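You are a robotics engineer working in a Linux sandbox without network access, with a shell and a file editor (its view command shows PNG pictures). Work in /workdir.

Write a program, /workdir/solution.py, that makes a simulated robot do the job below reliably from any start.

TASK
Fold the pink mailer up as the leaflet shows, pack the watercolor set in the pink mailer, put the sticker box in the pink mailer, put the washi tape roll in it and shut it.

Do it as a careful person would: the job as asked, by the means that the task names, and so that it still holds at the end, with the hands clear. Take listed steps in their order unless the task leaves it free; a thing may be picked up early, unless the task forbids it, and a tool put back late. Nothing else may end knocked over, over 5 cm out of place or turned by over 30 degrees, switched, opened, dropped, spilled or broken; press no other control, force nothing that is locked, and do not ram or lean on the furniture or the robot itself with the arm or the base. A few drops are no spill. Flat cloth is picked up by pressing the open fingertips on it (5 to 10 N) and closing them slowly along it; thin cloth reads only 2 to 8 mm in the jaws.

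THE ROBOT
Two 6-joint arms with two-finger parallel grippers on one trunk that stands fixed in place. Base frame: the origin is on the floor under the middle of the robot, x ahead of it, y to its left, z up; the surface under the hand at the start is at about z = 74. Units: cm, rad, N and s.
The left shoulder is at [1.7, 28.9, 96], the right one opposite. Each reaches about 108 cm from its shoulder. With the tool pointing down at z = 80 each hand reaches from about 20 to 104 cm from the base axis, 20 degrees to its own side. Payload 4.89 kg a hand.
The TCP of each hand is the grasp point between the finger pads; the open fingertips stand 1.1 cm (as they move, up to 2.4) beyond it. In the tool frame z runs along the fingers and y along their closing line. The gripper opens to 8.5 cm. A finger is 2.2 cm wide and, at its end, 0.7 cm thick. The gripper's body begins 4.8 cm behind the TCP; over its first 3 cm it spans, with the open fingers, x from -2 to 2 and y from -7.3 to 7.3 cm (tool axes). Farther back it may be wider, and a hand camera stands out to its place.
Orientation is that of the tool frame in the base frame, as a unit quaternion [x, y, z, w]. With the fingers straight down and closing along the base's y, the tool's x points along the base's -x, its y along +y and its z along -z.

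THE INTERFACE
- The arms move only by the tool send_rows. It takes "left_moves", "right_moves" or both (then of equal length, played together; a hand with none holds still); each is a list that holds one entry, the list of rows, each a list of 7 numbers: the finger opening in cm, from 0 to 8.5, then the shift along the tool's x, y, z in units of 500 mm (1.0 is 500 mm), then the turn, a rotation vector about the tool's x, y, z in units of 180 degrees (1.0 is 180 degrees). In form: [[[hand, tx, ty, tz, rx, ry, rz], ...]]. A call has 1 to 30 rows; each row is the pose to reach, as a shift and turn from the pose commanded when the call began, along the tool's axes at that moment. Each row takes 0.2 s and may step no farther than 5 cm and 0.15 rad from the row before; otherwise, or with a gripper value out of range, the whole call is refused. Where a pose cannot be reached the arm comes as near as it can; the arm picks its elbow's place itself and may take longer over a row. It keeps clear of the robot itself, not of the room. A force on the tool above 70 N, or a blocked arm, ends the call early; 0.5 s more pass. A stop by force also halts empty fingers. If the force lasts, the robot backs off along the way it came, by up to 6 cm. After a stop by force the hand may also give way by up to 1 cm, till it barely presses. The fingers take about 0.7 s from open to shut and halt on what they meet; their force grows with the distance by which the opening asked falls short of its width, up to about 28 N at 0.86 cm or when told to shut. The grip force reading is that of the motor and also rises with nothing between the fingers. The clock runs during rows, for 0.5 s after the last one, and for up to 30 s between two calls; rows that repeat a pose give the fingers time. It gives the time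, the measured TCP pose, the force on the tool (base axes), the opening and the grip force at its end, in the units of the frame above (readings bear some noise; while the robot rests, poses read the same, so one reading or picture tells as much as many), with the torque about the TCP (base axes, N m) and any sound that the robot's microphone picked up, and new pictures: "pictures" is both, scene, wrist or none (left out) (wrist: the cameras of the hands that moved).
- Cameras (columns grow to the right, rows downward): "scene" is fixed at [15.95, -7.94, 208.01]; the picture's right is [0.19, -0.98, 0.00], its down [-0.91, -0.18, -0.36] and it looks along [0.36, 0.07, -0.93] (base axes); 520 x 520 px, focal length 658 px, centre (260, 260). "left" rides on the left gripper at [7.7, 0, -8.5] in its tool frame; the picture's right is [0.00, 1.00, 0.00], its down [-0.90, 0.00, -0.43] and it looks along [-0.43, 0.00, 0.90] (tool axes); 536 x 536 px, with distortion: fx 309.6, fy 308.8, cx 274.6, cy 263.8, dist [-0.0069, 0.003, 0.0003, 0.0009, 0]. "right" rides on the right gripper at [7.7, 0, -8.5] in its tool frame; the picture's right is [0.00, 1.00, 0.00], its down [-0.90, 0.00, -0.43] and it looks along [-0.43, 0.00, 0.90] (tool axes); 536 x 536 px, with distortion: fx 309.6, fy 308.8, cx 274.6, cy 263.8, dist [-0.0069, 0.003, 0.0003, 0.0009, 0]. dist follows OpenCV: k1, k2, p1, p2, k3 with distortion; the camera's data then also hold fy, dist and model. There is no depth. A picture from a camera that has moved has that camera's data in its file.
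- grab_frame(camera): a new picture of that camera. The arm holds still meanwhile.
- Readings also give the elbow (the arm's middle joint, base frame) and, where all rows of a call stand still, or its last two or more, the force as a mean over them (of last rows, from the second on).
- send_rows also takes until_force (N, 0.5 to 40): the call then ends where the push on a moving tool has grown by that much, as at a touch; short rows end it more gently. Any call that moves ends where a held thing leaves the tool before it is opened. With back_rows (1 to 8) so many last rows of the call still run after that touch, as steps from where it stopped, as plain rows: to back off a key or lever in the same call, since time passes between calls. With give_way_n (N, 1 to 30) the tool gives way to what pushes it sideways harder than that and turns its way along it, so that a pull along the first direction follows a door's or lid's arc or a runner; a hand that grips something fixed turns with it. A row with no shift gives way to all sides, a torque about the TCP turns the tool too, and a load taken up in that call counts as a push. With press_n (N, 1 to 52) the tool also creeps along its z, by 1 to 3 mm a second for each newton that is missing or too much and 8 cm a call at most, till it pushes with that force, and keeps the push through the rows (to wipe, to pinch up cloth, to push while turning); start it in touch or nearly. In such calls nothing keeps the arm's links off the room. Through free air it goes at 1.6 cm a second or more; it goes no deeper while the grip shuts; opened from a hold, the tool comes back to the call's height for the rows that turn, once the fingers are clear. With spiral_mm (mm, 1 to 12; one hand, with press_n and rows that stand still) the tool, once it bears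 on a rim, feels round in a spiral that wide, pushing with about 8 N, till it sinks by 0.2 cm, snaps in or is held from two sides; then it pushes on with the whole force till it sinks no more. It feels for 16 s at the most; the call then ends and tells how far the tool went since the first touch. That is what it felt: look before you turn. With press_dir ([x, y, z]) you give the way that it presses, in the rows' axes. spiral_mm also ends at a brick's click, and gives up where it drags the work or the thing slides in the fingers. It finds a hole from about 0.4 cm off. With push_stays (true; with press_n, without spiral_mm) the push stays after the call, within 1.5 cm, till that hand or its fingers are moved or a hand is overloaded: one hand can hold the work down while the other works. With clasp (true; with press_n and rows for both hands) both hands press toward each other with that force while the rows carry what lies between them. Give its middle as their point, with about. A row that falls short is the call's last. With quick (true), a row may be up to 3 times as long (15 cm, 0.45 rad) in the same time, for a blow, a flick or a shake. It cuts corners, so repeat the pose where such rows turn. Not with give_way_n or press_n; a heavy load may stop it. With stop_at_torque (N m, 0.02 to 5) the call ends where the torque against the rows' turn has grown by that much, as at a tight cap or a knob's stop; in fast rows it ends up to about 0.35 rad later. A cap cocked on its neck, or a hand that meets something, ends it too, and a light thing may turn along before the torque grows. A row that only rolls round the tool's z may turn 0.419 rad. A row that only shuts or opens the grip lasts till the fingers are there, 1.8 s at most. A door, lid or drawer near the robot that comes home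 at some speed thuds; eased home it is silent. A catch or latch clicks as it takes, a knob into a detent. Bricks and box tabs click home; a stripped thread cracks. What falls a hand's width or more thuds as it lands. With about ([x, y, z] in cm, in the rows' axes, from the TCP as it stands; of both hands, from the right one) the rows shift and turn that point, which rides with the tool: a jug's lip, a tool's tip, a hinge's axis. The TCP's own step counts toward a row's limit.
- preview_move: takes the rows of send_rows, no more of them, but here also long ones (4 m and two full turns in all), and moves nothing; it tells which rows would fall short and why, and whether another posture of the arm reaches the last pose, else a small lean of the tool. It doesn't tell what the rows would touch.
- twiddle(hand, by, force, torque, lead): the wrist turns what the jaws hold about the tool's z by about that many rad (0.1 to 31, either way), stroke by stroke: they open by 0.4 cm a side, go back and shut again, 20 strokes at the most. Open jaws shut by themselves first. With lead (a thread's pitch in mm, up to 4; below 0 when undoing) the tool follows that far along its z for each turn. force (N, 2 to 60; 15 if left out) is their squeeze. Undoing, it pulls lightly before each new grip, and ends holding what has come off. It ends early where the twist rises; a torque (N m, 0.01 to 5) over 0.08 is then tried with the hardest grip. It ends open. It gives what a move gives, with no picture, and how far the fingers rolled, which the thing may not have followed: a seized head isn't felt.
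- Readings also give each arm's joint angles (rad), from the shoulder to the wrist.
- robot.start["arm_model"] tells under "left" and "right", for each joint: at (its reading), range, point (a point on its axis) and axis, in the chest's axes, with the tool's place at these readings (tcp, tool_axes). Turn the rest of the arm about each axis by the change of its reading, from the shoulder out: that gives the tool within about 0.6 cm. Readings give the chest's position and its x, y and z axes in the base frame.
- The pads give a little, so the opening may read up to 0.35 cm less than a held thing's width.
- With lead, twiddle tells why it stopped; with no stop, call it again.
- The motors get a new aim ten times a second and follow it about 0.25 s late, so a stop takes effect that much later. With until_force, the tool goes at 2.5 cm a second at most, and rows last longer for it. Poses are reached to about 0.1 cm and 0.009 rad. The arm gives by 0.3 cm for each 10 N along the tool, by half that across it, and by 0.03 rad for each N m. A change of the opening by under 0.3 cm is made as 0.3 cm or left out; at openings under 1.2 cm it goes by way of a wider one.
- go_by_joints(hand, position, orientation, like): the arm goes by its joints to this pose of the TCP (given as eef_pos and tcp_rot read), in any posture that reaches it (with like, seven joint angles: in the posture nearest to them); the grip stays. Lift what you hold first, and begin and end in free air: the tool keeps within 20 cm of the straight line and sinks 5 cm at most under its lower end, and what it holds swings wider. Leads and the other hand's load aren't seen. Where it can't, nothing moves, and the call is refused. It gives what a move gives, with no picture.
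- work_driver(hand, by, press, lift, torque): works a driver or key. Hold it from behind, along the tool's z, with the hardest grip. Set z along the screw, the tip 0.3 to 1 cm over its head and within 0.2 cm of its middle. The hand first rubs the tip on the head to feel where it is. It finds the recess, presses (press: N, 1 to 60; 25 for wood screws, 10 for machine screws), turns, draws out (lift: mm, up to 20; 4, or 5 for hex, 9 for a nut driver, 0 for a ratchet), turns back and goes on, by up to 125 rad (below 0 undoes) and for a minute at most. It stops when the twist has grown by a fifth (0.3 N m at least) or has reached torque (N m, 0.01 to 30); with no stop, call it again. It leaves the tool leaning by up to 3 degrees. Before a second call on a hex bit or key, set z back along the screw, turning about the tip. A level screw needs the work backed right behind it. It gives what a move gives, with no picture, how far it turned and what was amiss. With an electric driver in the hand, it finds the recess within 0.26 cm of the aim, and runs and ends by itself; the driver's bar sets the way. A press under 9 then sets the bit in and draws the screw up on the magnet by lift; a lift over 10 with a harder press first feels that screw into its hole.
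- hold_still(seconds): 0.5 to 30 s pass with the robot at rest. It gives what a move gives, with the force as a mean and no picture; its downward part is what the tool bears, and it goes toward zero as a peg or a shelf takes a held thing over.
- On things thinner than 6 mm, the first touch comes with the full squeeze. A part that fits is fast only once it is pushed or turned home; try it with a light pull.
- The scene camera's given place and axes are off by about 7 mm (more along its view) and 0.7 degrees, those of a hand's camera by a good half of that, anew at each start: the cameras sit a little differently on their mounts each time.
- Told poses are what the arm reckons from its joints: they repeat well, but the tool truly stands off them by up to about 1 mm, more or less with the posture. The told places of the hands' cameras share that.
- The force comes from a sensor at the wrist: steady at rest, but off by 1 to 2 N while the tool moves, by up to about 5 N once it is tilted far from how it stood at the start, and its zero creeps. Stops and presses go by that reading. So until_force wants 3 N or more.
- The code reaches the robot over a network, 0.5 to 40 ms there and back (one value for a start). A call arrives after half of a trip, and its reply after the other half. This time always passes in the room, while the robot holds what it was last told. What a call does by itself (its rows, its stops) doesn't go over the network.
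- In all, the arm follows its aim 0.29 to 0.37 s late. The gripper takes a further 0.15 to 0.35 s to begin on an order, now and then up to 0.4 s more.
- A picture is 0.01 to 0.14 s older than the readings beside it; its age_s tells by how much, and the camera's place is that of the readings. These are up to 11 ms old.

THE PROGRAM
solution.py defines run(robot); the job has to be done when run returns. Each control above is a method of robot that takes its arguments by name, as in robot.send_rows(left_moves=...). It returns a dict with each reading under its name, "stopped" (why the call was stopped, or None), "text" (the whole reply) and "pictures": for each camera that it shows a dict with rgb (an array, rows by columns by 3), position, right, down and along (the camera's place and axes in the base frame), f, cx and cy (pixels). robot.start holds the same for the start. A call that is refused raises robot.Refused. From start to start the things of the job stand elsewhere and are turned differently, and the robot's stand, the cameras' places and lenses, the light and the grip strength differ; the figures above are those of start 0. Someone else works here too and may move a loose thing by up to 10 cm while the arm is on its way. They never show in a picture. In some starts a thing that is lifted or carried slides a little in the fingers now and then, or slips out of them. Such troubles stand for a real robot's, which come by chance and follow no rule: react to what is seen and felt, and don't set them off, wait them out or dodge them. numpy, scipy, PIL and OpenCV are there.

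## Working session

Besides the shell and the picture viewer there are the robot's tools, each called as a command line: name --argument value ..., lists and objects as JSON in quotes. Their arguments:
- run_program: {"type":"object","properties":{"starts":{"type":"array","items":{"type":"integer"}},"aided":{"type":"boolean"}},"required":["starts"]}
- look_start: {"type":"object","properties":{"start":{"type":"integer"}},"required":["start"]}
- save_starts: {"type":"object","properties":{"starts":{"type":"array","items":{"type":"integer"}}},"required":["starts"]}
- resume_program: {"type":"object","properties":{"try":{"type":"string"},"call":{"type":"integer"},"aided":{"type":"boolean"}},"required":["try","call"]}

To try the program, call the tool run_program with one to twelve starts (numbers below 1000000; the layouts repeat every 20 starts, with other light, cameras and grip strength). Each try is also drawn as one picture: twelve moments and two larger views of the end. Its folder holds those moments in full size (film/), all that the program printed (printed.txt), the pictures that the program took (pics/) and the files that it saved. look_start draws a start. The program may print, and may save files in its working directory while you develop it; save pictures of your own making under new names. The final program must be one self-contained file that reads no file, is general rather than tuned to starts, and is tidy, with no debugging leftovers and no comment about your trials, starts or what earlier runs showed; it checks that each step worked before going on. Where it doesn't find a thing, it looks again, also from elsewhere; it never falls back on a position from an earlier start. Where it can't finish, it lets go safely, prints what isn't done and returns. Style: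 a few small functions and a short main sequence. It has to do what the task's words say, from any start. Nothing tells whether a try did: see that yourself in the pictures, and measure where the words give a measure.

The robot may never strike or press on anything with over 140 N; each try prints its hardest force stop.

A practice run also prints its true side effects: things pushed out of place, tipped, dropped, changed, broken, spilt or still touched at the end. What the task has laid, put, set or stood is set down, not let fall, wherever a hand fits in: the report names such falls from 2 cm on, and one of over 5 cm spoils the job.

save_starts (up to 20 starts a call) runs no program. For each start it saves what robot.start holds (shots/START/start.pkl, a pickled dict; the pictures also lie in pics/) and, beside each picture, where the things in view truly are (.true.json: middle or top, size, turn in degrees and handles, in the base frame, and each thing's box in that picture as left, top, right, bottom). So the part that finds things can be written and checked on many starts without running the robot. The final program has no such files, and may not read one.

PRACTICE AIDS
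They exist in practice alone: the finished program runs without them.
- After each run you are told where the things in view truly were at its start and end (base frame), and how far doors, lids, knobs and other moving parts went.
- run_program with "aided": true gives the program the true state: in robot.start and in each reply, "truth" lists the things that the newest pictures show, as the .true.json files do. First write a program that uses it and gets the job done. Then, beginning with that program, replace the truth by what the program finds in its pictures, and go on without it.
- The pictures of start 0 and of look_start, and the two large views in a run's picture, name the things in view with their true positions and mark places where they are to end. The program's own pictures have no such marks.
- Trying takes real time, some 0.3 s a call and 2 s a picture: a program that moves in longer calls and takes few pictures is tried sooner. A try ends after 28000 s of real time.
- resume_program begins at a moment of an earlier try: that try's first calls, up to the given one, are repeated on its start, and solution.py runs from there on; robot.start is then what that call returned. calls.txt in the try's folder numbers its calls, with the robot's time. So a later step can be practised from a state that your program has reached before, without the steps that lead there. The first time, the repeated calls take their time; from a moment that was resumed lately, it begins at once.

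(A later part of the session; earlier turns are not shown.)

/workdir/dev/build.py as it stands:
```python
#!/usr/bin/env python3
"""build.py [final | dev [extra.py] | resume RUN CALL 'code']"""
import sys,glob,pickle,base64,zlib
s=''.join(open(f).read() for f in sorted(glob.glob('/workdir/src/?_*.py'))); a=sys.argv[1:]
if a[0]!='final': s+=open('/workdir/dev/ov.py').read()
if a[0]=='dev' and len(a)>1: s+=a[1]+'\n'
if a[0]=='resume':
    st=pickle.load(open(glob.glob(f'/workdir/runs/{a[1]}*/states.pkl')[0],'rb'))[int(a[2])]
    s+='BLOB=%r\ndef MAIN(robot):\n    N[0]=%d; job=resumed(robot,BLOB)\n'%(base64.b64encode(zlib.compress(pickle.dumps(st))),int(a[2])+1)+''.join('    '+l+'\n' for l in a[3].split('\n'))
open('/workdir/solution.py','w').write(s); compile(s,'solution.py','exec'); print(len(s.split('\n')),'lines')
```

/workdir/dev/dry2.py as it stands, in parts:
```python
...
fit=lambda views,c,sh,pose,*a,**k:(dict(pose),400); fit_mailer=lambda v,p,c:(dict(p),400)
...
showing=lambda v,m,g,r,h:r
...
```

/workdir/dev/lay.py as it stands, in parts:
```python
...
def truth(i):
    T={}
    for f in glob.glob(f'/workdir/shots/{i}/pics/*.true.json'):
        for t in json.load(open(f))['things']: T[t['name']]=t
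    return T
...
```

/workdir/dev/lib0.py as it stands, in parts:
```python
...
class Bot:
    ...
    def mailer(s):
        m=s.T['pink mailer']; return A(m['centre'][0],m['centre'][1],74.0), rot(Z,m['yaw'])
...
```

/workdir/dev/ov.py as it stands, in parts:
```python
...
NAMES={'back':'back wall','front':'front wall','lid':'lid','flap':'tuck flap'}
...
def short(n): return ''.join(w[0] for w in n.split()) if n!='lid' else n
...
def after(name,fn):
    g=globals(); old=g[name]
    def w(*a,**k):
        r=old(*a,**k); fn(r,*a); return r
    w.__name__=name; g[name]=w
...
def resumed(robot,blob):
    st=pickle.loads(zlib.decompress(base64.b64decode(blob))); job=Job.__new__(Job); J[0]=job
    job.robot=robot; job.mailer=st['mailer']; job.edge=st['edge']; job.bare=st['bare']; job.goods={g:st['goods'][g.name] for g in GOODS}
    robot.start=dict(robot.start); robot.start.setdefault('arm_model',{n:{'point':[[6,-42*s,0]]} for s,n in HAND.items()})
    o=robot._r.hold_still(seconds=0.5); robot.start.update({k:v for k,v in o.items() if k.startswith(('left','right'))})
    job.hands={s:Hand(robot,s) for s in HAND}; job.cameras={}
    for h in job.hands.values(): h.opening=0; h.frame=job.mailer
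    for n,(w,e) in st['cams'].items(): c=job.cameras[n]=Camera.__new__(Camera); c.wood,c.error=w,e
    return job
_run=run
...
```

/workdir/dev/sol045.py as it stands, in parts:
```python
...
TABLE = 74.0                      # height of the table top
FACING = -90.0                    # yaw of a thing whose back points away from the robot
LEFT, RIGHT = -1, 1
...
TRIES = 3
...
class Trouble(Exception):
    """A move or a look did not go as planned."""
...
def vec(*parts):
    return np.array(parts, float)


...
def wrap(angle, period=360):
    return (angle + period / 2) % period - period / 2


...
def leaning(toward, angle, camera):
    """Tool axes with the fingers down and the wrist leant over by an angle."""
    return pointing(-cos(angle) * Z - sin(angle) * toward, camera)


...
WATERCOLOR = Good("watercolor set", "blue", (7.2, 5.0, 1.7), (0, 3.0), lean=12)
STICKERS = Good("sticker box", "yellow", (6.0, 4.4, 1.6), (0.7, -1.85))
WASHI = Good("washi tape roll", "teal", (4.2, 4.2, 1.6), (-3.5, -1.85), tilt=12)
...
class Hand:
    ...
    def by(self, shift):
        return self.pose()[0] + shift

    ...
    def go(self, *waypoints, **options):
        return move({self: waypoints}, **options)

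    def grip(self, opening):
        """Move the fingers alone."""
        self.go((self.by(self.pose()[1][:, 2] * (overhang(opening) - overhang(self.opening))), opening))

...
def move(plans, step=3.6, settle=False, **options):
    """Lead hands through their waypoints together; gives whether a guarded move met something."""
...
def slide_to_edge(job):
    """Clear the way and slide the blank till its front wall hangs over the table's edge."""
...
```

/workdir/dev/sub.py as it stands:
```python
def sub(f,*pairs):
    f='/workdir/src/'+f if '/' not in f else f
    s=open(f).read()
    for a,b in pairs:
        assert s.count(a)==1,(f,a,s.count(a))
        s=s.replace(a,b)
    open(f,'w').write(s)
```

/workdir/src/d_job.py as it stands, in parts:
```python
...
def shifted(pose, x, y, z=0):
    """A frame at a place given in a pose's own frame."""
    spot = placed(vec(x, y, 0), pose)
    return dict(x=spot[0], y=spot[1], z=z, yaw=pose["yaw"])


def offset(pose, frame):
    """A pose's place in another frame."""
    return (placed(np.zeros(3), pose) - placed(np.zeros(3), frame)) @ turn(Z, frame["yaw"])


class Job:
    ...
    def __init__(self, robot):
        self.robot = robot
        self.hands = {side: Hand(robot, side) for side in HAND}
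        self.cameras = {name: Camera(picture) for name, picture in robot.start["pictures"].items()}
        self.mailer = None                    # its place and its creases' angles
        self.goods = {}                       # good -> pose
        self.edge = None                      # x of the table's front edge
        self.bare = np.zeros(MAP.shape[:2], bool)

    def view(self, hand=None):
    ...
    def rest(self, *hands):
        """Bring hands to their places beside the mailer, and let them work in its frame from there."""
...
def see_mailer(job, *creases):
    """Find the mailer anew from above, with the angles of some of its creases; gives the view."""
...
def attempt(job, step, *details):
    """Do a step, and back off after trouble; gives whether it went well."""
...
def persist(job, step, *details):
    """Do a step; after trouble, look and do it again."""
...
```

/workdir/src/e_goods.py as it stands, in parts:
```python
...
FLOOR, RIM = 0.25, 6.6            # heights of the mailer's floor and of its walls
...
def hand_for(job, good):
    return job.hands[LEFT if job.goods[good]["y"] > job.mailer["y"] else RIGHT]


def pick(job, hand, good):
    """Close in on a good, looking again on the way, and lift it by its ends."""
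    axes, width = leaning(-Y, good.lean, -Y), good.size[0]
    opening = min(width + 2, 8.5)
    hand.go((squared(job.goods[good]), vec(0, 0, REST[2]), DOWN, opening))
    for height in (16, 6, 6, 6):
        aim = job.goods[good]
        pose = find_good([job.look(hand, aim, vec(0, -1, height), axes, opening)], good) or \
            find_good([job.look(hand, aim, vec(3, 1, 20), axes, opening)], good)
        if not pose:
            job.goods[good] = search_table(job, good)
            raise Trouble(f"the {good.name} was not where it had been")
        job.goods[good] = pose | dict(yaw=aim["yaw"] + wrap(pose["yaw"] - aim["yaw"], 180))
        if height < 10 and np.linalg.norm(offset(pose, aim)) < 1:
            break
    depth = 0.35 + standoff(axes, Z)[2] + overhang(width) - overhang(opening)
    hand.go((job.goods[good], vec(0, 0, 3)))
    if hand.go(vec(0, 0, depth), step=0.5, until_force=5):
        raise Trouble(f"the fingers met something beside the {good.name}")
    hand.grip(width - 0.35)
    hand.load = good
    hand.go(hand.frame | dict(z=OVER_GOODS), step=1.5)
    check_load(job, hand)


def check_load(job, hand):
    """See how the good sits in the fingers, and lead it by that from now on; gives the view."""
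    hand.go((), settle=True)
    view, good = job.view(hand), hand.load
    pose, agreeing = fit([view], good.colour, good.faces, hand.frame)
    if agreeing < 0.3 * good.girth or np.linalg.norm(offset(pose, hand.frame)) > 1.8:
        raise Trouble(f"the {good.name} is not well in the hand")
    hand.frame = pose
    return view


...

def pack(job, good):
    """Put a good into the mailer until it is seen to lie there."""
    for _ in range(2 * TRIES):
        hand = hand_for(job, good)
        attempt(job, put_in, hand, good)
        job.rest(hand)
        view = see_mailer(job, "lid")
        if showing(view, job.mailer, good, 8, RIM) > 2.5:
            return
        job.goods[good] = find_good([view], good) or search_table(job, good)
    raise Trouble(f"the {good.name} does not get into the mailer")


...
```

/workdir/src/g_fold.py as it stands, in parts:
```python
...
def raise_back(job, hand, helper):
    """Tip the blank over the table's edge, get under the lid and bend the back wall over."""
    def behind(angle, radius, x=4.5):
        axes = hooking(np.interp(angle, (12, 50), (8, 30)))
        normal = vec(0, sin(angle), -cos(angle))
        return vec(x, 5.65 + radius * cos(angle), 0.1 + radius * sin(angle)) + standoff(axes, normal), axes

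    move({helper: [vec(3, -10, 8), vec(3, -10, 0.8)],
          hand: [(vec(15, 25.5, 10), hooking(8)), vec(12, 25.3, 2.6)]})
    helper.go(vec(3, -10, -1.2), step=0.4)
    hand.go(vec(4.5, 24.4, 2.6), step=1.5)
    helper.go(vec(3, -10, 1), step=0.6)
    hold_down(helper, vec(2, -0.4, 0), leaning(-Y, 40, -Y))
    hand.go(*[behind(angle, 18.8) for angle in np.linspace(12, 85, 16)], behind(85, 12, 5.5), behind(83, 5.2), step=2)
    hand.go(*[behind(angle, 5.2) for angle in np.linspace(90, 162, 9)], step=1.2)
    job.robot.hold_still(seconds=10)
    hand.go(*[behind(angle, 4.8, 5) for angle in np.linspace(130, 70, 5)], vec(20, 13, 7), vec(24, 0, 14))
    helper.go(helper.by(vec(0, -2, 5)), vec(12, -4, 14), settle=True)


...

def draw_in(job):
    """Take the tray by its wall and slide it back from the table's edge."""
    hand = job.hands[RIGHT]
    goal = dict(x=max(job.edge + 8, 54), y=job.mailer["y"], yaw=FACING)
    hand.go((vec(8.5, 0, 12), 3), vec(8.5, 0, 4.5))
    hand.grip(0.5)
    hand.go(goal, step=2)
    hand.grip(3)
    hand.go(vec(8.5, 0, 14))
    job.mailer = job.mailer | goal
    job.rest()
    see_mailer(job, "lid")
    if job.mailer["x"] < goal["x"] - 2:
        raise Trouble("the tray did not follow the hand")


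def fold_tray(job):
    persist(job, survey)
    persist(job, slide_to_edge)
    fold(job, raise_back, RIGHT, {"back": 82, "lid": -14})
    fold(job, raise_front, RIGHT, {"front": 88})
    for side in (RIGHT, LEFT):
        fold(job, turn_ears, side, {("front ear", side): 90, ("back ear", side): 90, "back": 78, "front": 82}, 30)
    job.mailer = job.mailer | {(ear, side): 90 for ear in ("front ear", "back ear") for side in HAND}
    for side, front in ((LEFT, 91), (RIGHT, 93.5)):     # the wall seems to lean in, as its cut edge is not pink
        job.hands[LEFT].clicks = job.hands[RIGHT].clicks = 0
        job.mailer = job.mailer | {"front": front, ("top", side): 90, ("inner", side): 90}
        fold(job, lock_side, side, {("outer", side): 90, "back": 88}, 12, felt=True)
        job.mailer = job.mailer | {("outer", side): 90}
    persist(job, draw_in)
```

```bash
cd /workdir; sed -n 140,200p runs/045_start117/calls.txt | cut -c1-60 | paste - - - ; ls runs/045_start117 runs/045_start117/pics | tr '\n' ' '; cat dev/lay.py | head -40
```

```text
140 376.3 s send_rows	141 377.9 s send_rows	142 379.7 s send_rows
143 380.9 s send_rows	144 382.1 s send_rows	145 384.4 s send_rows
146 386.8 s send_rows	147 386.9 s grab_frame	148 389.9 s send_rows
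149 391.8 s send_rows	150 395.0 s send_rows	151 395.0 s grab_frame
152 396.7 s send_rows	153 396.8 s grab_frame	154 397.6 s send_rows
155 399.0 s send_rows	156 400.4 s send_rows	157 401.4 s send_rows
158 402.6 s send_rows	159 402.7 s grab_frame	160 405.7 s send_rows
161 407.4 s send_rows	162 408.2 s send_rows	163 409.6 s send_rows
164 411.2 s send_rows	165 412.0 s send_rows	166 413.4 s send_rows
167 414.2 s send_rows	168 416.0 s send_rows	169 417.2 s send_rows
170 419.6 s send_rows	171 419.6 s grab_frame	172 422.6 s send_rows
173 423.8 s send_rows	174 425.4 s send_rows	175 425.4 s grab_frame
176 427.1 s send_rows	177 427.2 s grab_frame	178 428.1 s send_rows
179 429.2 s send_rows	180 430.0 s send_rows	181 431.4 s send_rows
182 433.0 s send_rows	183 433.8 s send_rows	184 435.2 s send_rows
185 436.0 s send_rows	186 438.2 s send_rows	187 439.4 s send_rows
188 441.8 s send_rows	189 441.9 s grab_frame	190 444.9 s send_rows
191 446.3 s send_rows	192 447.9 s send_rows	193 447.9 s grab_frame
194 449.6 s send_rows	195 449.7 s grab_frame	196 450.5 s send_rows
197 451.7 s send_rows	198 452.5 s send_rows	199 453.9 s send_rows
200 455.5 s send_rows		
runs/045_start117: calls.txt film film.png pics printed.txt solution.py  runs/045_start117/pics: 000_left.json 000_left.png 000_right.json 000_right.png 000_scene.json 000_scene.png 003_left.json 003_left.png 006_left.json 006_left.png 009_left.json 009_left.png 012_right.json 012_right.png 015_right.json 015_right.png 018_right.json 018_right.png 020_scene.json 020_scene.png 023_right.json 023_right.png 027_left.json 027_left.png 028_right.json 028_right.png 042_right.json 042_right.png 064_right.json 064_right.png 079_right.json 079_right.png 098_right.json 098_right.png 117_right.json 117_right.png 145_right.json 145_right.png 174_right.json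 174_right.png 183_right.json 183_right.png 188_left.json 188_left.png 190_left.json 190_left.png 196_left.json 196_left.png 209_right.json 209_right.png 213_left.json 213_left.png 215_left.json 215_left.png 228_right.json 228_right.png 232_left.json 232_left.png 234_left.json 234_left.png 247_right.json 247_right.png 251_left.json 251_left.png 253_left.json 253_left.png 266_right.json 266_right.png 270_left.json 270_left.png 272_left.json 272_left.png 285_right.json 285_right.png 289_left.json 289_left.png 291_left.json 291_left.png 303_right.json 303_right.png import json,glob,pickle
def truth(i):
    T={}
    for f in glob.glob(f'/workdir/shots/{i}/pics/*.true.json'):
        for t in json.load(open(f))['things']: T[t['name']]=t
    return T
if __name__=='__main__':
  for i in range(20):
    T=truth(i); st=pickle.load(open(f'/workdir/shots/{i}/start.pkl','rb'))
    f=lambda n:'(%3.0f,%3.0f,%4.0f)'%(*T[n]['centre'][:2],T[n]['yaw']) if n in T else 'none'
    oth=[(k[:10],[round(v) for v in t['centre'][:2]]) for k,t in T.items() if not k.startswith(('pink mailer','water','sticker','washi')) and 'centre' in t and abs(t['centre'][1])<40]
    print(i,f('pink mailer'),f('watercolor set'),f('sticker box'),f('washi tape roll'),[round(v) for v in st['left_eef_pos']],[round(v) for v in st['right_eef_pos']],oth[:3])
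```

View /workdir/runs/045_start117/film.png

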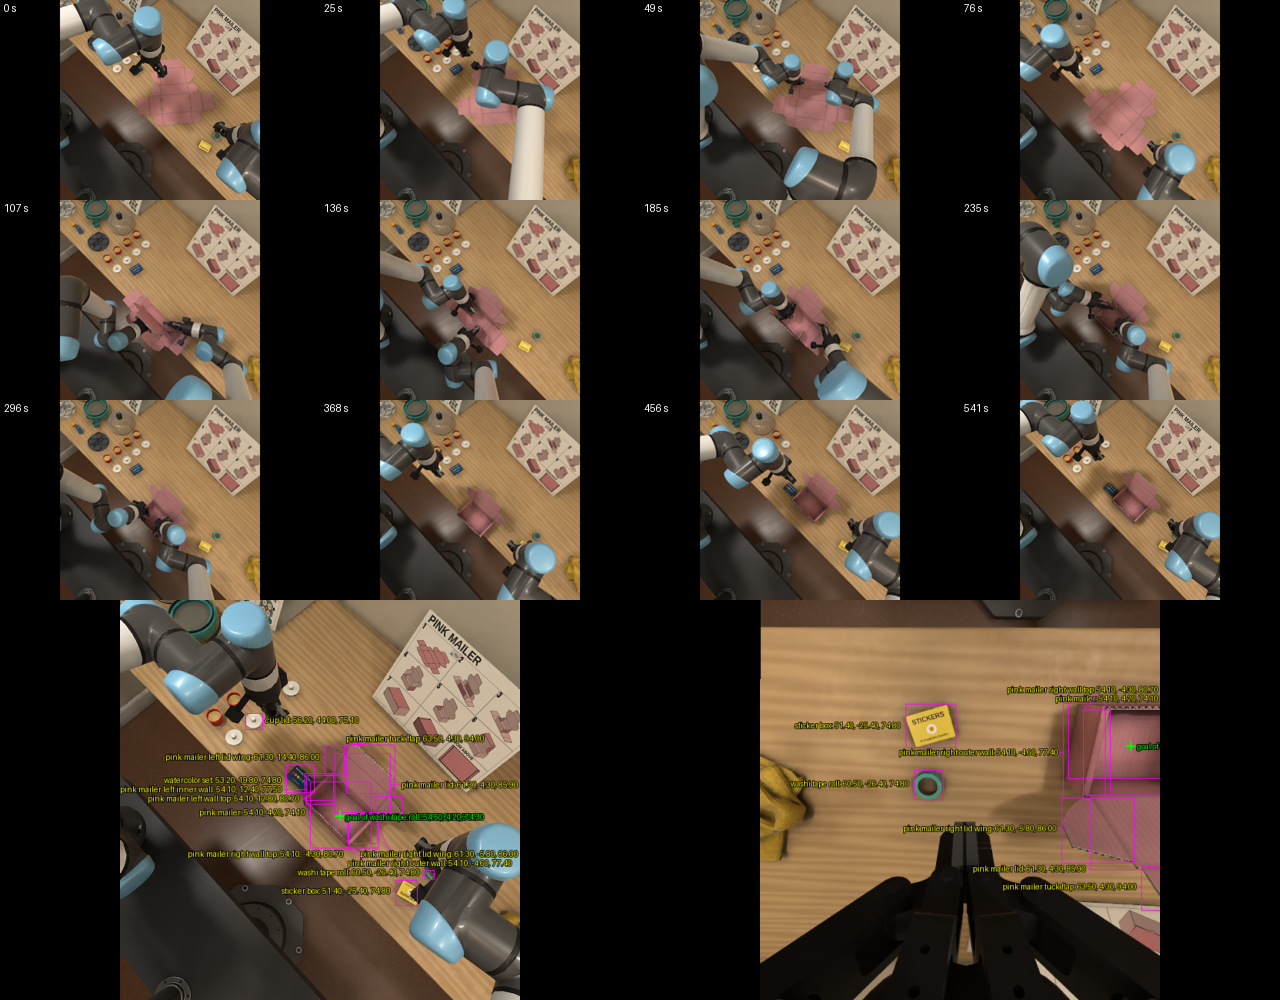

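```bash
cd /workdir/dev; cp -r ../src ../src_045; grep -h "draw_" ../runs/041*/full.txt | cut -c1-90; python3 - <<'EOF'
exec(open('sub.py').read())
sub('d_job.py',
 ("""        self.edge = None                      # x of the table's front edge
""","""        self.edge = None                      # x of the table's front edge
        self.home = None                      # where the folded tray is packed and shut
"""))
sub('e_goods.py',
 ('''def pick(job, hand, good):
''','''def lack_of_room(mailer, pose):
    """How much nearer a good lies to the tray's side than the open jaws need."""
    x, y, _ = offset(pose, mailer)
    return np.clip(21 - abs(x), 0, 10) * (-13 < y < 20)


def pick(job, hand, good):
'''),
 ('''        if height < 10 and np.linalg.norm(offset(pose, aim)) < 1:
''','''        if job.home and lack_of_room(job.mailer, pose) > 2:
            raise Trouble(f"the {good.name} lies too near the mailer")
        if height < 10 and np.linalg.norm(offset(pose, aim)) < 1:
'''),
 ('''    pose, agreeing = fit([view], good.colour, good.faces, hand.frame)
    if agreeing < 0.3 * good.girth or np.linalg.norm(offset(pose, hand.frame)) > 1.8:
        raise Trouble(f"the {good.name} is not well in the hand")
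    hand.frame = pose
    return view
''','''    for free in ([], ["z"]):                  # it may have slid down
        pose, agreeing = fit([view], good.colour, good.faces, hand.frame, free)
        if agreeing > 0.3 * good.girth and np.linalg.norm(offset(pose, hand.frame)) < 1.8:
            hand.frame = pose
            return view
    raise Trouble(f"the {good.name} is not well in the hand")
'''),
 ('''def pack(job, good):
    """Put a good into the mailer until it is seen to lie there."""
    for _ in range(2 * TRIES):
        hand = hand_for(job, good)
        attempt(job, put_in, hand, good)
        job.rest(hand)
        view = see_mailer(job, "lid")
        if showing(view, job.mailer, good, 8, RIM) > 2.5:
            return
''','''def slide_tray(job, goal):
    """Take the tray by its wall and slide it to a place, unless it stands there."""
    if np.linalg.norm(offset(job.mailer, goal)) < 2:
        return
    hand = job.hands[RIGHT]
    hand.go((vec(8.5, 0, 12), 3), vec(8.5, 0, 4.5))
    hand.grip(0.5)
    hand.go(goal, step=2)
    hand.grip(3)
    hand.go(vec(8.5, 0, 14))
    job.mailer = job.mailer | goal
    job.rest()
    see_mailer(job, "lid")
    if np.linalg.norm(offset(job.mailer, goal)) > 2:
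        raise Trouble("the tray did not follow the hand")


def pack(job, good):
    """Put a good into the mailer until it is seen to lie there; the tray makes way for one that lies close by."""
    for _ in range(2 * TRIES):
        hand = hand_for(job, good)
        persist(job, slide_tray, shifted(job.home, -hand.side * lack_of_room(job.home, job.goods[good]), 0))
        attempt(job, put_in, hand, good)
        job.rest(hand)
        view = see_mailer(job, "lid")
        if showing(view, job.mailer, good, 8, RIM) > 2.5:
            return persist(job, slide_tray, job.home)
'''))
s=open('../src/g_fold.py').read()
a=s.index('def draw_in'); b=s.index('def fold_tray')
open('../src/g_fold.py','w').write(s[:a]+s[b:])
sub('g_fold.py',
 ('''    persist(job, slide_to_edge)
''',''),
 ('''    persist(job, draw_in)
''','''    job.home = dict(x=max(job.edge + 8, 54), y=job.mailer["y"], yaw=FACING)
    persist(job, slide_tray, job.home)
'''),
 ('''    move({helper: [vec(3, -10, 8), vec(3, -10, 0.8)],
''','''    if job.mailer.get("back", 0) < 15:
        slide_to_edge(job)
    move({helper: [vec(3, -10, 8), vec(3, -10, 0.8)],
'''),
 ('"""Tip the blank over the table\'s edge, get','"""Bring the blank to the table\'s edge, tip it there, get'),
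 ('vec(2, -0.4, 0), leaning(-Y, 40, -Y)','vec(2, 0.7, 0), leaning(-Y, 42, -Y)'))
sub('/workdir/dev/ov.py',("job.robot=robot; job.mailer","job.home=None; job.robot=robot; job.mailer"))
EOF
cat dry2.py
```

```text
190 t446 draw_ [54.0 -1.2 -90] lid=-14/-15
223 t518 draw_ [54.4 0.4 -92] lid=-13/-15
144 t373 draw_ [62.8 -0.4 -90] lid=-13/-15
144 t373 draw_ [54.2 3.7 -91] lid=-14/-15
166 t403 draw_ [54.3 -0.4 -91] lid=-13/-14
146 t368 draw_ [54.1 3.8 -90] lid=-13/-15
145 t376 draw_ [54.4 -0.2 -92] lid=-13/-15
189 t445 draw_ [58.0 -0.1 -92] lid=-13/-14
166 t389 draw_ [54.2 0.0 -91] lid=-13/-17
151 t374 draw_ [54.1 -2.4 -91] lid=-14/-15
185 t429 draw_ [57.8 -0.2 -89] lid=-12/-15
"""kinematic dry run of src: python3 dry2.py layouts [part]"""
import sys,glob,traceback,pickle,numpy as np,kin,dry,lay
src=''.join(open(f).read() for f in sorted(glob.glob('/workdir/src/?_*.py'))); exec(compile(src,'prog','exec'))
EDGE={0:39.4,1:49.6,2:55,3:39.5,4:39.5,5:49.5,6:39.8,7:44.7,8:55.3,9:49.3,10:49.7,11:44.4,12:49,13:49.6,14:39.5,15:39.9,16:45,17:39.5,18:44.5,19:39.8}
class F(dry.Fake):
    def reply(s):
        o=super().reply(); o['arm_model']=kin.AM; o['pictures']={}; o['heard']=s.__dict__.get('sound'); return o
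class V:
    def __init__(s,*a): pass
Job.view=lambda s,n=None:V(); mismatch=lambda *a:0
fit=lambda views,c,sh,pose,*a,**k:(dict(pose),400); fit_mailer=lambda v,p,c:(dict(p),400)
def survey(job):
    job.mailer=P('pink mailer'); job.edge=job.robot.edge; job.bare|=(MAP[...,0]>job.edge)&(MAP[...,0]<job.edge+46)&(abs(MAP[...,1]+5)<48)
    job.goods={g:P(g.name) for g in GOODS}
    for g,p in job.goods.items(): p['yaw']=FACING+wrap(p['yaw']-FACING,180)*(not g.round)
    frame=squared(shifted(job.mailer,*MIDDLE)); job.rest()
    for hand in job.hands.values():
        job.look(hand,frame,vec(28,-2,30)); job.look(hand,frame,vec(8,-6,22),pointing(-Z,heading(-10))); job.look(hand,frame,vec(0,-6,24),pointing(-Z,heading(190))); job.rest(hand)
showing=lambda v,m,g,r,h:r
knead=lambda h,g,k=knead:k(h,g) or True
find_good=lambda views,good,h=0:dict(JOB.goods[good])
for i in map(int,sys.argv[1].split(',')):
    TT=lay.truth(i); P=lambda n:dict(x=TT[n]['centre'][0],y=TT[n]['centre'][1],yaw=TT[n]['yaw'])
    r=F(EDGE[i]); JOB=r.job=Job(r); print('== layout',i)
    part=sys.argv[2] if len(sys.argv)>2 else 'all'
    if part=='slide':
        survey(JOB); g=choose_goal(JOB); print(g['y'],[x.name for x in in_the_way(JOB,swept_area(JOB,g))]); slide_to_edge(JOB)
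    else:
        if len(sys.argv)>3: choose_goal=lambda job:dict(x=job.edge+INSET,y=float(sys.argv[3]),yaw=FACING)
        fold_tray(JOB); [pack(JOB,g) for g in GOODS]; shut(JOB)
    print('time %.0f calls %d'%(r.t,r.calls))
```

```bash
cd /workdir; grep -H -B1 -A3 "slipped" runs/*/printed.txt | cut -c1-200; grep -H "load" runs/04*/printed.txt runs/039*/printed.txt | cut -c1-150
```

```text
runs/038_start35/printed.txt-   stop stopped in row 6 (left hand): the held thing left the tool; the commanded pose is now the measured one call 95 shift<MAIN
runs/038_start35/printed.txt:trouble: the watercolor set slipped from the fingers
runs/038_start35/printed.txt-105 t161 MAIN: [42.0 -0.5 -89](-0.02 -0.05 -0.2) mm0 
runs/038_start35/printed.txt-end t188 calls 125 real 743 14:35
--
runs/041_start46/printed.txt-trouble: stopped in row 8 (right hand): the force on the tool passed its limit at 70 N (the readings are from after the stop); the commanded pose is now the measured one
runs/041_start46/printed.txt:trouble: the watercolor set slipped from the fingers
runs/041_start46/printed.txt-    packed water [-0.   2.9  1.1] yaw 0 tilt 0
runs/041_start46/printed.txt-    load stick (-0.15 0.15 -0.0) dz 0.10 tilt 0 w 6.00 f 6
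runs/041_start46/printed.txt-    load stick (-0.24 0.04 -0.3) dz 0.10 tilt 0 w 6.00 f 6
--
runs/045_start117/printed.txt:trouble: the watercolor set slipped from the fingers
runs/045_start117/printed.txt-trouble: the fingers met something beside the watercolor set
runs/045_start117/printed.txt-trouble: the fingers met something beside the watercolor set
runs/045_start117/printed.txt-trouble: the fingers met something beside the watercolor set
--
runs/045_start275/printed.txt:trouble: the watercolor set slipped from the fingers
runs/041_start43/printed.txt:    load washi (-0.23 0.09 0.0) dz 0.10 tilt 0 w 4.37 f 18
runs/041_start43/printed.txt:    load stick (-0.19 0.10 -0.3) dz 0.00 tilt 0 w 5.95 f 8
runs/041_start43/printed.txt:    load stick (-0.22 0.09 0.3) dz 0.00 tilt 0 w 5.95 f 8
runs/041_start43/printed.txt:    load washi (-0.29 0.14 0.0) dz 0.00 tilt 0 w 4.37 f 19
runs/041_start43/printed.txt:    load washi (-0.30 0.13 0.3) dz 0.00 tilt 0 w 4.37 f 18
runs/041_start46/printed.txt:    load stick (-0.15 0.15 -0.0) dz 0.10 tilt 0 w 6.00 f 6
runs/041_start46/printed.txt:    load stick (-0.24 0.04 -0.3) dz 0.10 tilt 0 w 6.00 f 6
runs/041_start46/printed.txt:    load washi (-0.22 0.05 0.0) dz 0.00 tilt 0 w 4.27 f 19
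runs/041_start48/printed.txt:    load washi (0.28 -0.02 0.2) dz -0.10 tilt 0 w 4.26 f 19
runs/041_start56/printed.txt:    load washi (-0.20 -0.05 0.0) dz 0.00 tilt 0 w 4.29 f 16
runs/041_start56/printed.txt:    load washi (-0.22 -0.01 -0.0) dz 0.10 tilt 0 w 4.29 f 16
runs/041_start60/printed.txt:    load stick (-0.28 -0.05 0.7) dz 0.00 tilt 0 w 5.95 f 10
runs/041_start60/printed.txt:    load washi (-0.20 -0.05 0.0) dz 0.00 tilt 0 w 4.28 f 19
runs/041_start64/printed.txt:    load stick (-0.21 0.01 -0.0) dz 0.00 tilt 0 w 5.96 f 12
runs/041_start67/printed.txt:    load washi (-0.22 0.00 0.1) dz 0.10 tilt 0 w 4.37 f 18
runs/039_start43/printed.txt:    load washi (-0.17 0.13 0.0) dz 0.00 tilt 0 w 4.37 f 19
runs/039_start45/printed.txt:    load water (-0.22 0.12 0.2) dz -0.05 tilt 1 w 7.22 f 19
runs/039_start49/printed.txt:    load water (-0.10 0.18 -0.2) dz -0.05 tilt 0 w 7.20 f 18
runs/039_start54/printed.txt:    load water (-0.19 0.07 -0.1) dz 0.05 tilt 0 w 7.20 f 19
runs/039_start57/printed.txt:    load stick (-0.23 0.03 0.4) dz 0.10 tilt 0 w 5.97 f 10
runs/039_start57/printed.txt:    load stick (-0.22 0.14 -0.1) dz 0.10 tilt 0 w 5.97 f 11
runs/039_start57/printed.txt:    load washi (-0.17 0.11 0.0) dz 0.00 tilt 0 w 4.40 f 23
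```

```bash
cd /workdir/dev; python3 lay.py | cut -c1-90; timeout 500 python3 dry2.py 2,6,17 all 2>&1 | tail -30
```

```text
0 ( 56,-13, -38) ( 58, 28,-145) ( 56,-39, -89) ( 82,-33, 149) [64, 9, 100] [53, -33, 99] [
1 ( 78, -8,  65) ( 70, 30,  27) ( 57,-19, 172) ( 69,-36,  78) [61, 18, 103] [60, -41, 106]
2 ( 70, -4, -70) ( 76, 19,  21) ( 71,-43,  48) ( 63,-29, 109) [54, 15, 102] [55, -32, 105]
3 ( 60,  6, -14) ( 45, 29, 177) ( 45,-18, 157) ( 62,-18,  -7) [59, 24, 99] [69, -30, 106] 
4 ( 57, -2, -63) ( 68, 26, -90) ( 48,-35, 113) ( 47,-25,  26) [58, 16, 103] [65, -43, 98] 
5 ( 67,  3,-161) ( 57, 22, 165) ( 57,-30, 173) ( 69,-36, 133) [69, 25, 97] [55, -33, 107] 
6 ( 59,-11, 134) ( 70, 12,  26) ( 80,-39,-121) ( 50,-51,-149) [62, 10, 105] [51, -35, 100]
7 ( 54,-11, -94) ( 49, 30,-142) ( 61,-37,  72) ( 71,-36,-158) [64, 16, 102] [59, -46, 102]
8 ( 74,  0,-109) ( 73, 34,  46) ( 90,-26, 166) ( 77,-24, 180) [54, 16, 98] [68, -37, 101] 
9 ( 69, -8,-105) ( 71, 20, -17) ( 75,-45,-168) ( 64,-48,-145) [56, 7, 108] [54, -36, 100] 
10 ( 64,  3, -81) ( 59, 29,  79) ( 84,-24, -35) ( 77,-35,-128) [54, 16, 105] [63, -37, 100
11 ( 58,  6, -98) ( 72, 31, 167) ( 58,-38,  55) ( 64,-22, -62) [61, 19, 99] [61, -35, 98] 
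12 ( 68, -5,   5) ( 73, 35,  57) ( 74,-25,-167) ( 59,-32,-127) [63, 25, 104] [72, -32, 99]
13 ( 64, -3, -78) ( 63, 32, -86) ( 56,-24,  81) ( 82,-21, -40) [57, 26, 107] [56, -34, 101
14 ( 56,  7, -59) ( 59, 33, -99) ( 68,-27,  34) ( 50,-19,  92) [66, 36, 102] [69, -23, 98]
15 ( 62, -9,  61) ( 57, 21,-118) ( 75,-34,-120) ( 56,-37, 115) [54, 13, 107] [48, -39, 101
16 ( 60,-11, -73) ( 55, 22,   0) ( 62,-46, 129) ( 76,-34,  -2) [54, 13, 103] [57, -37, 99]
17 ( 58,  3, -40) ( 56, 35,  -8) ( 51,-25, 105) ( 60,-26,-161) [63, 24, 98] [67, -34, 101]
18 ( 63,  8, -61) ( 67, 33,-179) ( 67,-24,  63) ( 57,-34, 125) [64, 32, 102] [65, -30, 107
19 ( 49, -9, -88) ( 47, 24, -11) ( 50,-38, -24) ( 68,-37, -51) [56, 3, 104] [52, -37, 102]
== layout 2
attempt:667>turn_ears:1026 n=15 {'tray right': (2.94, 14, '')}
attempt:667>turn_ears:1026 n=15 {'tray right': (2.94, 14, '')}
attempt:667>turn_ears:1026 n=15 {'tray left': (2.94, 14, '')}
attempt:667>turn_ears:1026 n=15 {'tray left': (2.94, 14, '')}
attempt:667>lock_side:1082>push_back_wall:1034 n=18 {'cups left': (-0.12, 13, array([73., 25., 80.,  2.]))}
attempt:667>lock_side:1082 n=12 {'cups left': (-0.12, 4, array([73., 25., 80.,  2.]))}
attempt:667>lock_side:1083>roll_over:1060 n=12 {'cups left': (-4.24, 11, array([52., 29., 76.,  2.]))}
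attempt:667>lock_side:1083>roll_over:1061 n=22 {'cups left': (-3.18, 0, array([52., 29., 77.,  2.]))}
pack:856>attempt:667>put_in:811>set_down:742 n=11 {'tray left': (2.47, 10, '')}
pack:856>attempt:667>put_in:811>set_down:744 n=1 {'tray left': (2.47, 0, '')}
pack:856>attempt:667>put_in:811>set_down:742 n=11 {'tray right': (2.85, 10, '')}
pack:856>attempt:667>put_in:811>set_down:744 n=1 {'tray right': (2.85, 0, '')}
pack:856>attempt:667>put_in:811>set_down:742 n=11 {'tray right': (2.85, 10, '')}
pack:856>attempt:667>put_in:811>set_down:744 n=1 {'tray right': (2.85, 0, '')}
trouble: the lid does not go down
trouble: the lid does not go down
trouble: the lid does not go down
Traceback (most recent call last):
  File "/workdir/dev/dry2.py", line 30, in <module>
    fold_tray(JOB); [pack(JOB,g) for g in GOODS]; shut(JOB)
                                                  ~~~~^^^^^
  File "prog", line 1214, in shut
  File "prog", line 1106, in fold
Trouble: a fold does not stay
```

```bash
cd /workdir/dev; cat > t5.txt <<'EOF'
PLANS={(60,6):(WATERCOLOR,13.5),(67,3):(WATERCOLOR,9.5),(69,-8):(WATERCOLOR,6.5),(68,-5):(WATERCOLOR,3.5),(49,-9):(WATERCOLOR,1),
       (74,0):(STICKERS,13),(70,-4):(WASHI,12),(60,-11):(STICKERS,4),(78,-8):(WASHI,3)}
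PLAN=[]; DROPPED=[]
_bring=bring
def bring(job,hand,place):
    if PLAN and PLAN[0] is hand.load:
        g,x=PLAN; PLAN.clear(); x0=10.5+g.radius
        _bring(job,hand,(hand.side*x,-1+(place[1]+1)*(x0-x)/(x0-hand.side*place[0])))
        hand.load=None; hand.grip(g.size[0]+0.8); DROPPED.append(g)
        raise Trouble('test drop %s at %s'%(g.name,x))
    _bring(job,hand,place)
def _sh(r,view,mailer,g,right,h):
    t,m=T.get(g.name),T.get('pink mailer')
    if DROPPED and t: print('    lies',g.name[:5],offset(dict(x=t['centre'][0],y=t['centre'][1],z=t['centre'][2]-TABLE,yaw=0),dict(x=m['centre'][0],y=m['centre'][1],yaw=m['yaw'])),'yaw %.0f'%wrap(t['yaw']-m['yaw'],180),'tilt',t['tilt'],'show %.0f call %d'%(r,N[0]))
    DROPPED.clear()
after('showing',_sh)
def MAIN(robot):
    c=T['pink mailer']['centre'] if 'pink mailer' in T else (0,0)
    for k,p in PLANS.items():
        if np.hypot(k[0]-c[0],k[1]-c[1])<0.9: PLAN.extend(p)
    _run(robot)
    print('final',*['%s=%.0f'%(short(n),T[n]['now']) for n in NAMES.values() if n in T and abs(T[n]['now']-90)>3 or n=='lid'])
EOF
./build.py dev "$(cat t5.txt)"; python3 - <<'EOF'
import lay,numpy as np
P=[(60,6),(67,3),(69,-8),(68,-5),(49,-9),(74,0),(70,-4),(60,-11),(78,-8)]
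for i in (6,17,0,3,5,9,12,19,8,2,16,1):
    c=lay.truth(i)['pink mailer']['centre']; print(i,c,[k for k in P if np.hypot(k[0]-c[0],k[1]-c[1])<0.9])
EOF
```

```text
1341 lines
6 [59.2, -10.8, 74.1] [(60, -11)]
17 [58.0, 2.8, 74.1] []
0 [56.3, -13.3, 74.1] []
3 [59.8, 6.1, 74.1] [(60, 6)]
5 [66.9, 2.9, 74.1] [(67, 3)]
9 [68.9, -8.2, 74.1] [(69, -8)]
12 [68.5, -5.0, 74.1] [(68, -5)]
19 [49.4, -9.3, 74.1] [(49, -9)]
8 [74.4, 0.2, 74.1] [(74, 0)]
2 [70.0, -3.8, 74.1] [(70, -4)]
16 [59.5, -10.8, 74.1] [(60, -11)]
1 [78.4, -8.5, 74.1] [(78, -8)]
```

run_program --starts '[126,117,100,103,105,109,112,119,48,42,56,101]' --aided true

```text
start 126: the program ran to its end; ended at 481 s after 196 calls; force stops 0; side effects: fm box left side is still touched; fm box left inner is still touched; picture: runs/048_start126/film.png
truly, at the start (base frame, cm): pink mailer middle [59.2, -10.8, 74.1], turned 134.0 degrees; watercolor set middle [70.1, 12.2, 74.8], turned 26.0 degrees; pink mailer inside top [58.9, -11.1, 74.3], turned 134.0 degrees; sticker box middle [80.5, -39.0, 74.8], turned -121.0 degrees; washi tape roll middle [49.5, -51.4, 74.8], turned -149.0 degrees; pink mailer right front ear middle [57.8, 3.2, 74.1], turned to -0.0 degrees (shut 90.0, open 0.0); pink mailer right outer wall middle [50.8, -2.2, 74.1], turned to -0.0 degrees (shut 90.0, open 0.0); pink mailer right wall top middle [48.3, 0.4, 74.1], turned to 0.0 degrees (shut 90.0, open 0.0); pink mailer left lid wing middle [53.6, -30.4, 74.1], turned to 0.0 degrees (shut 90.0, open 0.0); pink mailer right inner wall middle [45.8, 2.9, 74.1], turned to 0.0 degrees (shut 90.0, open 0.0); pink mailer front wall middle [65.6, -4.6, 74.1], turned to 0.0 degrees (shut 90.0, open 0.0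); pink mailer right back ear middle [45.2, -9.1, 74.1], turned to 0.0 degrees (shut 90.0, open 0.0); pink mailer left back ear middle [60.6, -24.8, 74.1], turned to 0.0 degrees (shut 90.0, open 0.0); pink mailer tuck flap middle [40.6, -29.0, 74.1], turned to -0.0 degrees (shut 90.0, open 0.0); pink mailer lid middle [46.6, -23.1, 74.1], turned to -0.0 degrees (shut 90.0, open 0.0); pink mailer back wall middle [52.8, -17.1, 74.1], turned to -0.0 degrees (shut 90.0, open 0.0)
truly, at the end (base frame, cm): pink mailer middle [74.9, 76.2, 95.2], turned -90.0 degrees; watercolor set middle [81.6, 17.9, 74.8], turned 90.0 degrees; sticker box middle [80.5, -39.0, 74.8], turned -121.0 degrees; washi tape roll middle [49.5, -51.4, 74.8], turned -149.0 degrees; pink mailer left wall top middle [80.2, 84.7, 99.3], turned to 60.4 degrees (shut 90.0, open 0.0); pink mailer left front ear middle [75.5, 84.7, 99.8], turned to 89.9 degrees (shut 90.0, open 0.0); pink mailer left inner wall middle [77.8, 84.4, 97.4], turned to 119.2 degrees (shut 90.0, open 0.0); pink mailer left outer wall middle [77.5, 85.0, 97.2], turned to 90.4 degrees (shut 90.0, open 0.0); pink mailer front wall middle [73.9, 76.2, 101.8], turned to 87.7 degrees (shut 90.0, open 0.0); pink mailer left lid wing middle [89.0, 86.3, 96.2], turned to 0.2 degrees (shut 90.0, open 0.0); pink mailer lid middle [89.0, 76.2, 96.2], turned to -4.7 degrees (shut 90.0, open 0.0); pink mailer tuck flap middle [96.6, 76.2, 99.7], turned to 1.4 degrees (shut 90.0, open 0.0); pink mailer right lid wing middle [89.0, 66.1, 96.2], turned to 0.0 degrees (shut 90.0, open 0.0); egg steamer leaflet middle [93.3, 70.0, 87.3], turned -90.0 degrees; cup lid middle [64.4, 29.0, 75.1], turned 90.0 degrees; cup lid middle [72.6, 29.0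, 75.1], turned 90.0 degrees
truly, parts that move: pink mailer right front ear turns from 90 (shut) to 0 (open) degrees: -0 at the start, -25.2 to 158.7 on the way, 90.8 at the end; pink mailer right outer wall turns from 90 (shut) to 0 (open) degrees: -0 at the start, -32.9 to 0.5 on the way, -32.9 at the end; pink mailer right wall top turns from 90 (shut) to 0 (open) degrees: 0 at the start, -0.7 to 22.5 on the way, 22.5 at the end; pink mailer left lid wing turns from 90 (shut) to 0 (open) degrees: 0 at the start, 0 to 0.3 on the way, 0.2 at the end; pink mailer right inner wall turns from 90 (shut) to 0 (open) degrees: 0 at the start, 0 to 37.9 on the way, 16.3 at the end; pink mailer front wall turns from 90 (shut) to 0 (open) degrees: 0 at the start, -0.5 to 145.5 on the way, 87.7 at the end; pink mailer right back ear turns from 90 (shut) to 0 (open) degrees: 0 at the start, -14.5 to 159.9 on the way, 91.6 at the end; pink mailer left back ear turns from 90 (shut) to 0 (open) degrees: 0 at the start, -21.9 to 158.1 on the way, 90 at the end
 16 survey edge 39.60 (-0.07 -0.08 0.2) (0.02 0.08 1.7) (0.45 0.38 0.3) (0.04 0.02 0.0)
    goal y 0 ['water']
trouble: the tabs do not click home
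Gave up, as the mailer is not clearly seen. Not done: folding the mailer up, packing the watercolor set, packing the sticker box, packing the washi tape roll, shutting the mailer
final bw=82 lid=-5 tf=1 lwt=60 liw=119 llw=0 row=-33 rwt=22 riw=16 rlw=0
end t481 calls 196 real 2454 22:31

start 117: the program ran to its end; ended at 706 s after 316 calls; force stops 0; side effects: none; picture: runs/048_start117/film.png
truly, at the start (base frame, cm): pink mailer middle [58.0, 2.8, 74.1], turned -40.0 degrees; watercolor set middle [56.1, 35.1, 74.8], turned -8.0 degrees; pink mailer inside top [58.2, 3.1, 74.3], turned -40.0 degrees; sticker box middle [51.4, -25.4, 74.8], turned 105.0 degrees; washi tape roll middle [60.5, -26.4, 74.8], turned -161.0 degrees; pink mailer right front ear middle [60.8, -11.0, 74.1], turned to -0.0 degrees (shut 90.0, open 0.0); pink mailer left back ear middle [55.2, 16.6, 74.1], turned to 0.0 degrees (shut 90.0, open 0.0); pink mailer left outer wall middle [48.7, 10.6, 74.1], turned to -0.0 degrees (shut 90.0, open 0.0); pink mailer left wall top middle [46.0, 12.9, 74.1], turned to 0.0 degrees (shut 90.0, open 0.0); pink mailer left lid wing middle [61.6, 22.8, 74.1], turned to 0.0 degrees (shut 90.0, open 0.0); pink mailer left inner wall middle [43.3, 15.2, 74.1], turned to 0.0 degrees (shut 90.0, open 0.0); pink mailer back wall middle [63.7, 9.6, 74.1], turned to -0.0 degrees (shut 90.0, open 0.0); pink mailer front wall middle [52.3, -4.0, 74.1], turned to 0.0 degrees (shut 90.0, open 0.0); pink mailer lid middle [69.3, 16.3, 74.1], turned to -0.0 degrees (shut 90.0, open 0.0); pink mailer left front ear middle [43.9, 3.2, 74.1], turned to -0.0 degrees (shut 90.0, open 0.0); pink mailer right wall top middle [70.0, -7.3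, 74.1], turned to 0.0 degrees (shut 90.0, open 0.0)
truly, at the end (base frame, cm): pink mailer middle [54.6, 4.2, 74.1], turned -90.0 degrees; watercolor set middle [57.5, 4.3, 75.1], turned -90.0 degrees; pink mailer inside top [55.0, 4.2, 74.3], turned -90.0 degrees; pink mailer left wall top middle [54.6, 12.7, 80.7], turned to 89.4 degrees (shut 90.0, open 0.0); pink mailer right wall top middle [54.6, -4.3, 80.7], turned to 87.9 degrees (shut 90.0, open 0.0); pink mailer left outer wall middle [54.7, 13.1, 77.4], turned to 89.6 degrees (shut 90.0, open 0.0); pink mailer right outer wall middle [54.6, -4.6, 77.4], turned to 89.6 degrees (shut 90.0, open 0.0); pink mailer left lid wing middle [54.8, 11.9, 78.0], turned to 90.8 degrees (shut 90.0, open 0.0); pink mailer right lid wing middle [54.7, -3.5, 78.0], turned to 90.5 degrees (shut 90.0, open 0.0); pink mailer right inner wall middle [54.6, -3.9, 77.5], turned to 91.5 degrees (shut 90.0, open 0.0); pink mailer left inner wall middle [54.6, 12.3, 77.5], turned to 90.0 degrees (shut 90.0, open 0.0); cup lid middle [56.2, 44.0, 75.1], turned 90.0 degrees; cup lid middle [48.0, 44.0, 75.1], turned 90.0 degrees; pink mailer lid middle [54.7, 4.2, 80.4], turned to 91.4 degrees (shut 90.0, open 0.0); poaching cup middle [56.2, 52.5, 75.8], turned -90.0 degrees; pink mailer back wall middle [60.2, 4.2, 77.4], turned to 91.0 degrees (shut 90.0, open 0.0)
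truly, parts that move: pink mailer right front ear turns from 90 (shut) to 0 (open) degrees: -0 at the start, -27.9 to 161.3 on the way, 89.5 at the end; pink mailer left back ear turns from 90 (shut) to 0 (open) degrees: 0 at the start, -22.6 to 156.6 on the way, 89.5 at the end; pink mailer left outer wall turns from 90 (shut) to 0 (open) degrees: -0 at the start, -0 to 90.4 on the way, 89.6 at the end; pink mailer left wall top turns from 90 (shut) to 0 (open) degrees: 0 at the start, 0 to 90.5 on the way, 89.4 at the end; pink mailer left lid wing turns from 90 (shut) to 0 (open) degrees: 0 at the start, 0 to 157.4 on the way, 90.8 at the end; pink mailer left inner wall turns from 90 (shut) to 0 (open) degrees: 0 at the start, 0 to 111.4 on the way, 90 at the end; pink mailer back wall turns from 90 (shut) to 0 (open) degrees: -0 at the start, -0.5 to 144.6 on the way, 91 at the end; pink mailer front wall turns from 90 (shut) to 0 (open) degrees: 0 at the start, -0.7 to 147 on the way, 89.4 at the end
 16 survey edge 39.75 (-0.01 0.06 -0.2) (0.04 0.05 0.2) (0.05 0.13 0.1) (0.02 0.09 0.0)
    goal y 4 []
    packed water [-0.1  2.9  1.1] yaw 0 tilt 0
trouble: the sticker box is not well in the hand
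    packed stick [ 0.8 -1.8  1.1] yaw -1 tilt 0
    packed water [-0.1  2.9  1.1] yaw 0 tilt 0
    packed stick [ 3.5 -1.8  1.1] yaw 0 tilt 0
    packed washi [-3.6 -1.8  1.1] yaw -71 tilt 0
final lid=91
end t706 calls 316 real 3335 22:31

start 100: the program ran to its end; ended at 399 s after 160 calls; force stops 0; side effects: none; picture: runs/048_start100/film.png
truly, at the start (base frame, cm): pink mailer middle [56.3, -13.3, 74.1], turned -38.0 degrees; watercolor set middle [58.4, 28.4, 74.8], turned -145.0 degrees; pink mailer inside top [56.5, -13.0, 74.3], turned -38.0 degrees; sticker box middle [55.5, -38.6, 74.8], turned -89.0 degrees; washi tape roll middle [81.9, -33.1, 74.8], turned 149.0 degrees; pink mailer left lid wing middle [59.2, 6.8, 74.1], turned to 0.0 degrees (shut 90.0, open 0.0); pink mailer right front ear middle [59.6, -27.0, 74.1], turned to -0.0 degrees (shut 90.0, open 0.0); pink mailer left back ear middle [53.0, 0.4, 74.1], turned to 0.0 degrees (shut 90.0, open 0.0); pink mailer front wall middle [50.8, -20.3, 74.1], turned to 0.0 degrees (shut 90.0, open 0.0); pink mailer tuck flap middle [72.3, 7.2, 74.1], turned to -0.0 degrees (shut 90.0, open 0.0); pink mailer lid middle [67.2, 0.6, 74.1], turned to -0.0 degrees (shut 90.0, open 0.0); pink mailer back wall middle [61.8, -6.3, 74.1], turned to -0.0 degrees (shut 90.0, open 0.0); pink mailer right outer wall middle [65.8, -20.8, 74.1], turned to -0.0 degrees (shut 90.0, open 0.0); pink mailer left wall top middle [43.9, -3.7, 74.1], turned to -0.0 degrees (shut 90.0, open 0.0); pink mailer left inner wall middle [41.2, -1.5, 74.1], turned to -0.0 degrees (shut 90.0, open 0.0); pink mailer left outer wall middle [46.8, -5.9, 74.1], turned to -0.0 degrees (shut 90.0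, open 0.0)
truly, at the end (base frame, cm): pink mailer middle [21.9, -0.4, 4.3], turned -84.0 degrees; watercolor set middle [58.4, 28.4, 74.8], turned -145.0 degrees; pink mailer inside top [22.3, -0.3, 4.4], turned -84.0 degrees; sticker box middle [55.5, -38.6, 74.8], turned -89.0 degrees; washi tape roll middle [81.9, -33.1, 74.8], turned 149.0 degrees; cup lid middle [72.6, 39.0, 75.1], turned 90.0 degrees; mailer leaflet middle [97.6, 7.0, 87.3], turned -96.0 degrees; poaching cup middle [72.6, 47.5, 75.8], turned -90.0 degrees; cup lid middle [64.4, 39.0, 75.1], turned 90.0 degrees; poaching cup middle [64.4, 47.5, 75.8], turned -90.0 degrees; steamer dome middle [71.5, 61.0, 79.3], turned -90.0 degrees; cup lid middle [56.2, 39.0, 75.1], turned 90.0 degrees; poaching cup middle [56.2, 47.5, 75.8], turned -90.0 degrees
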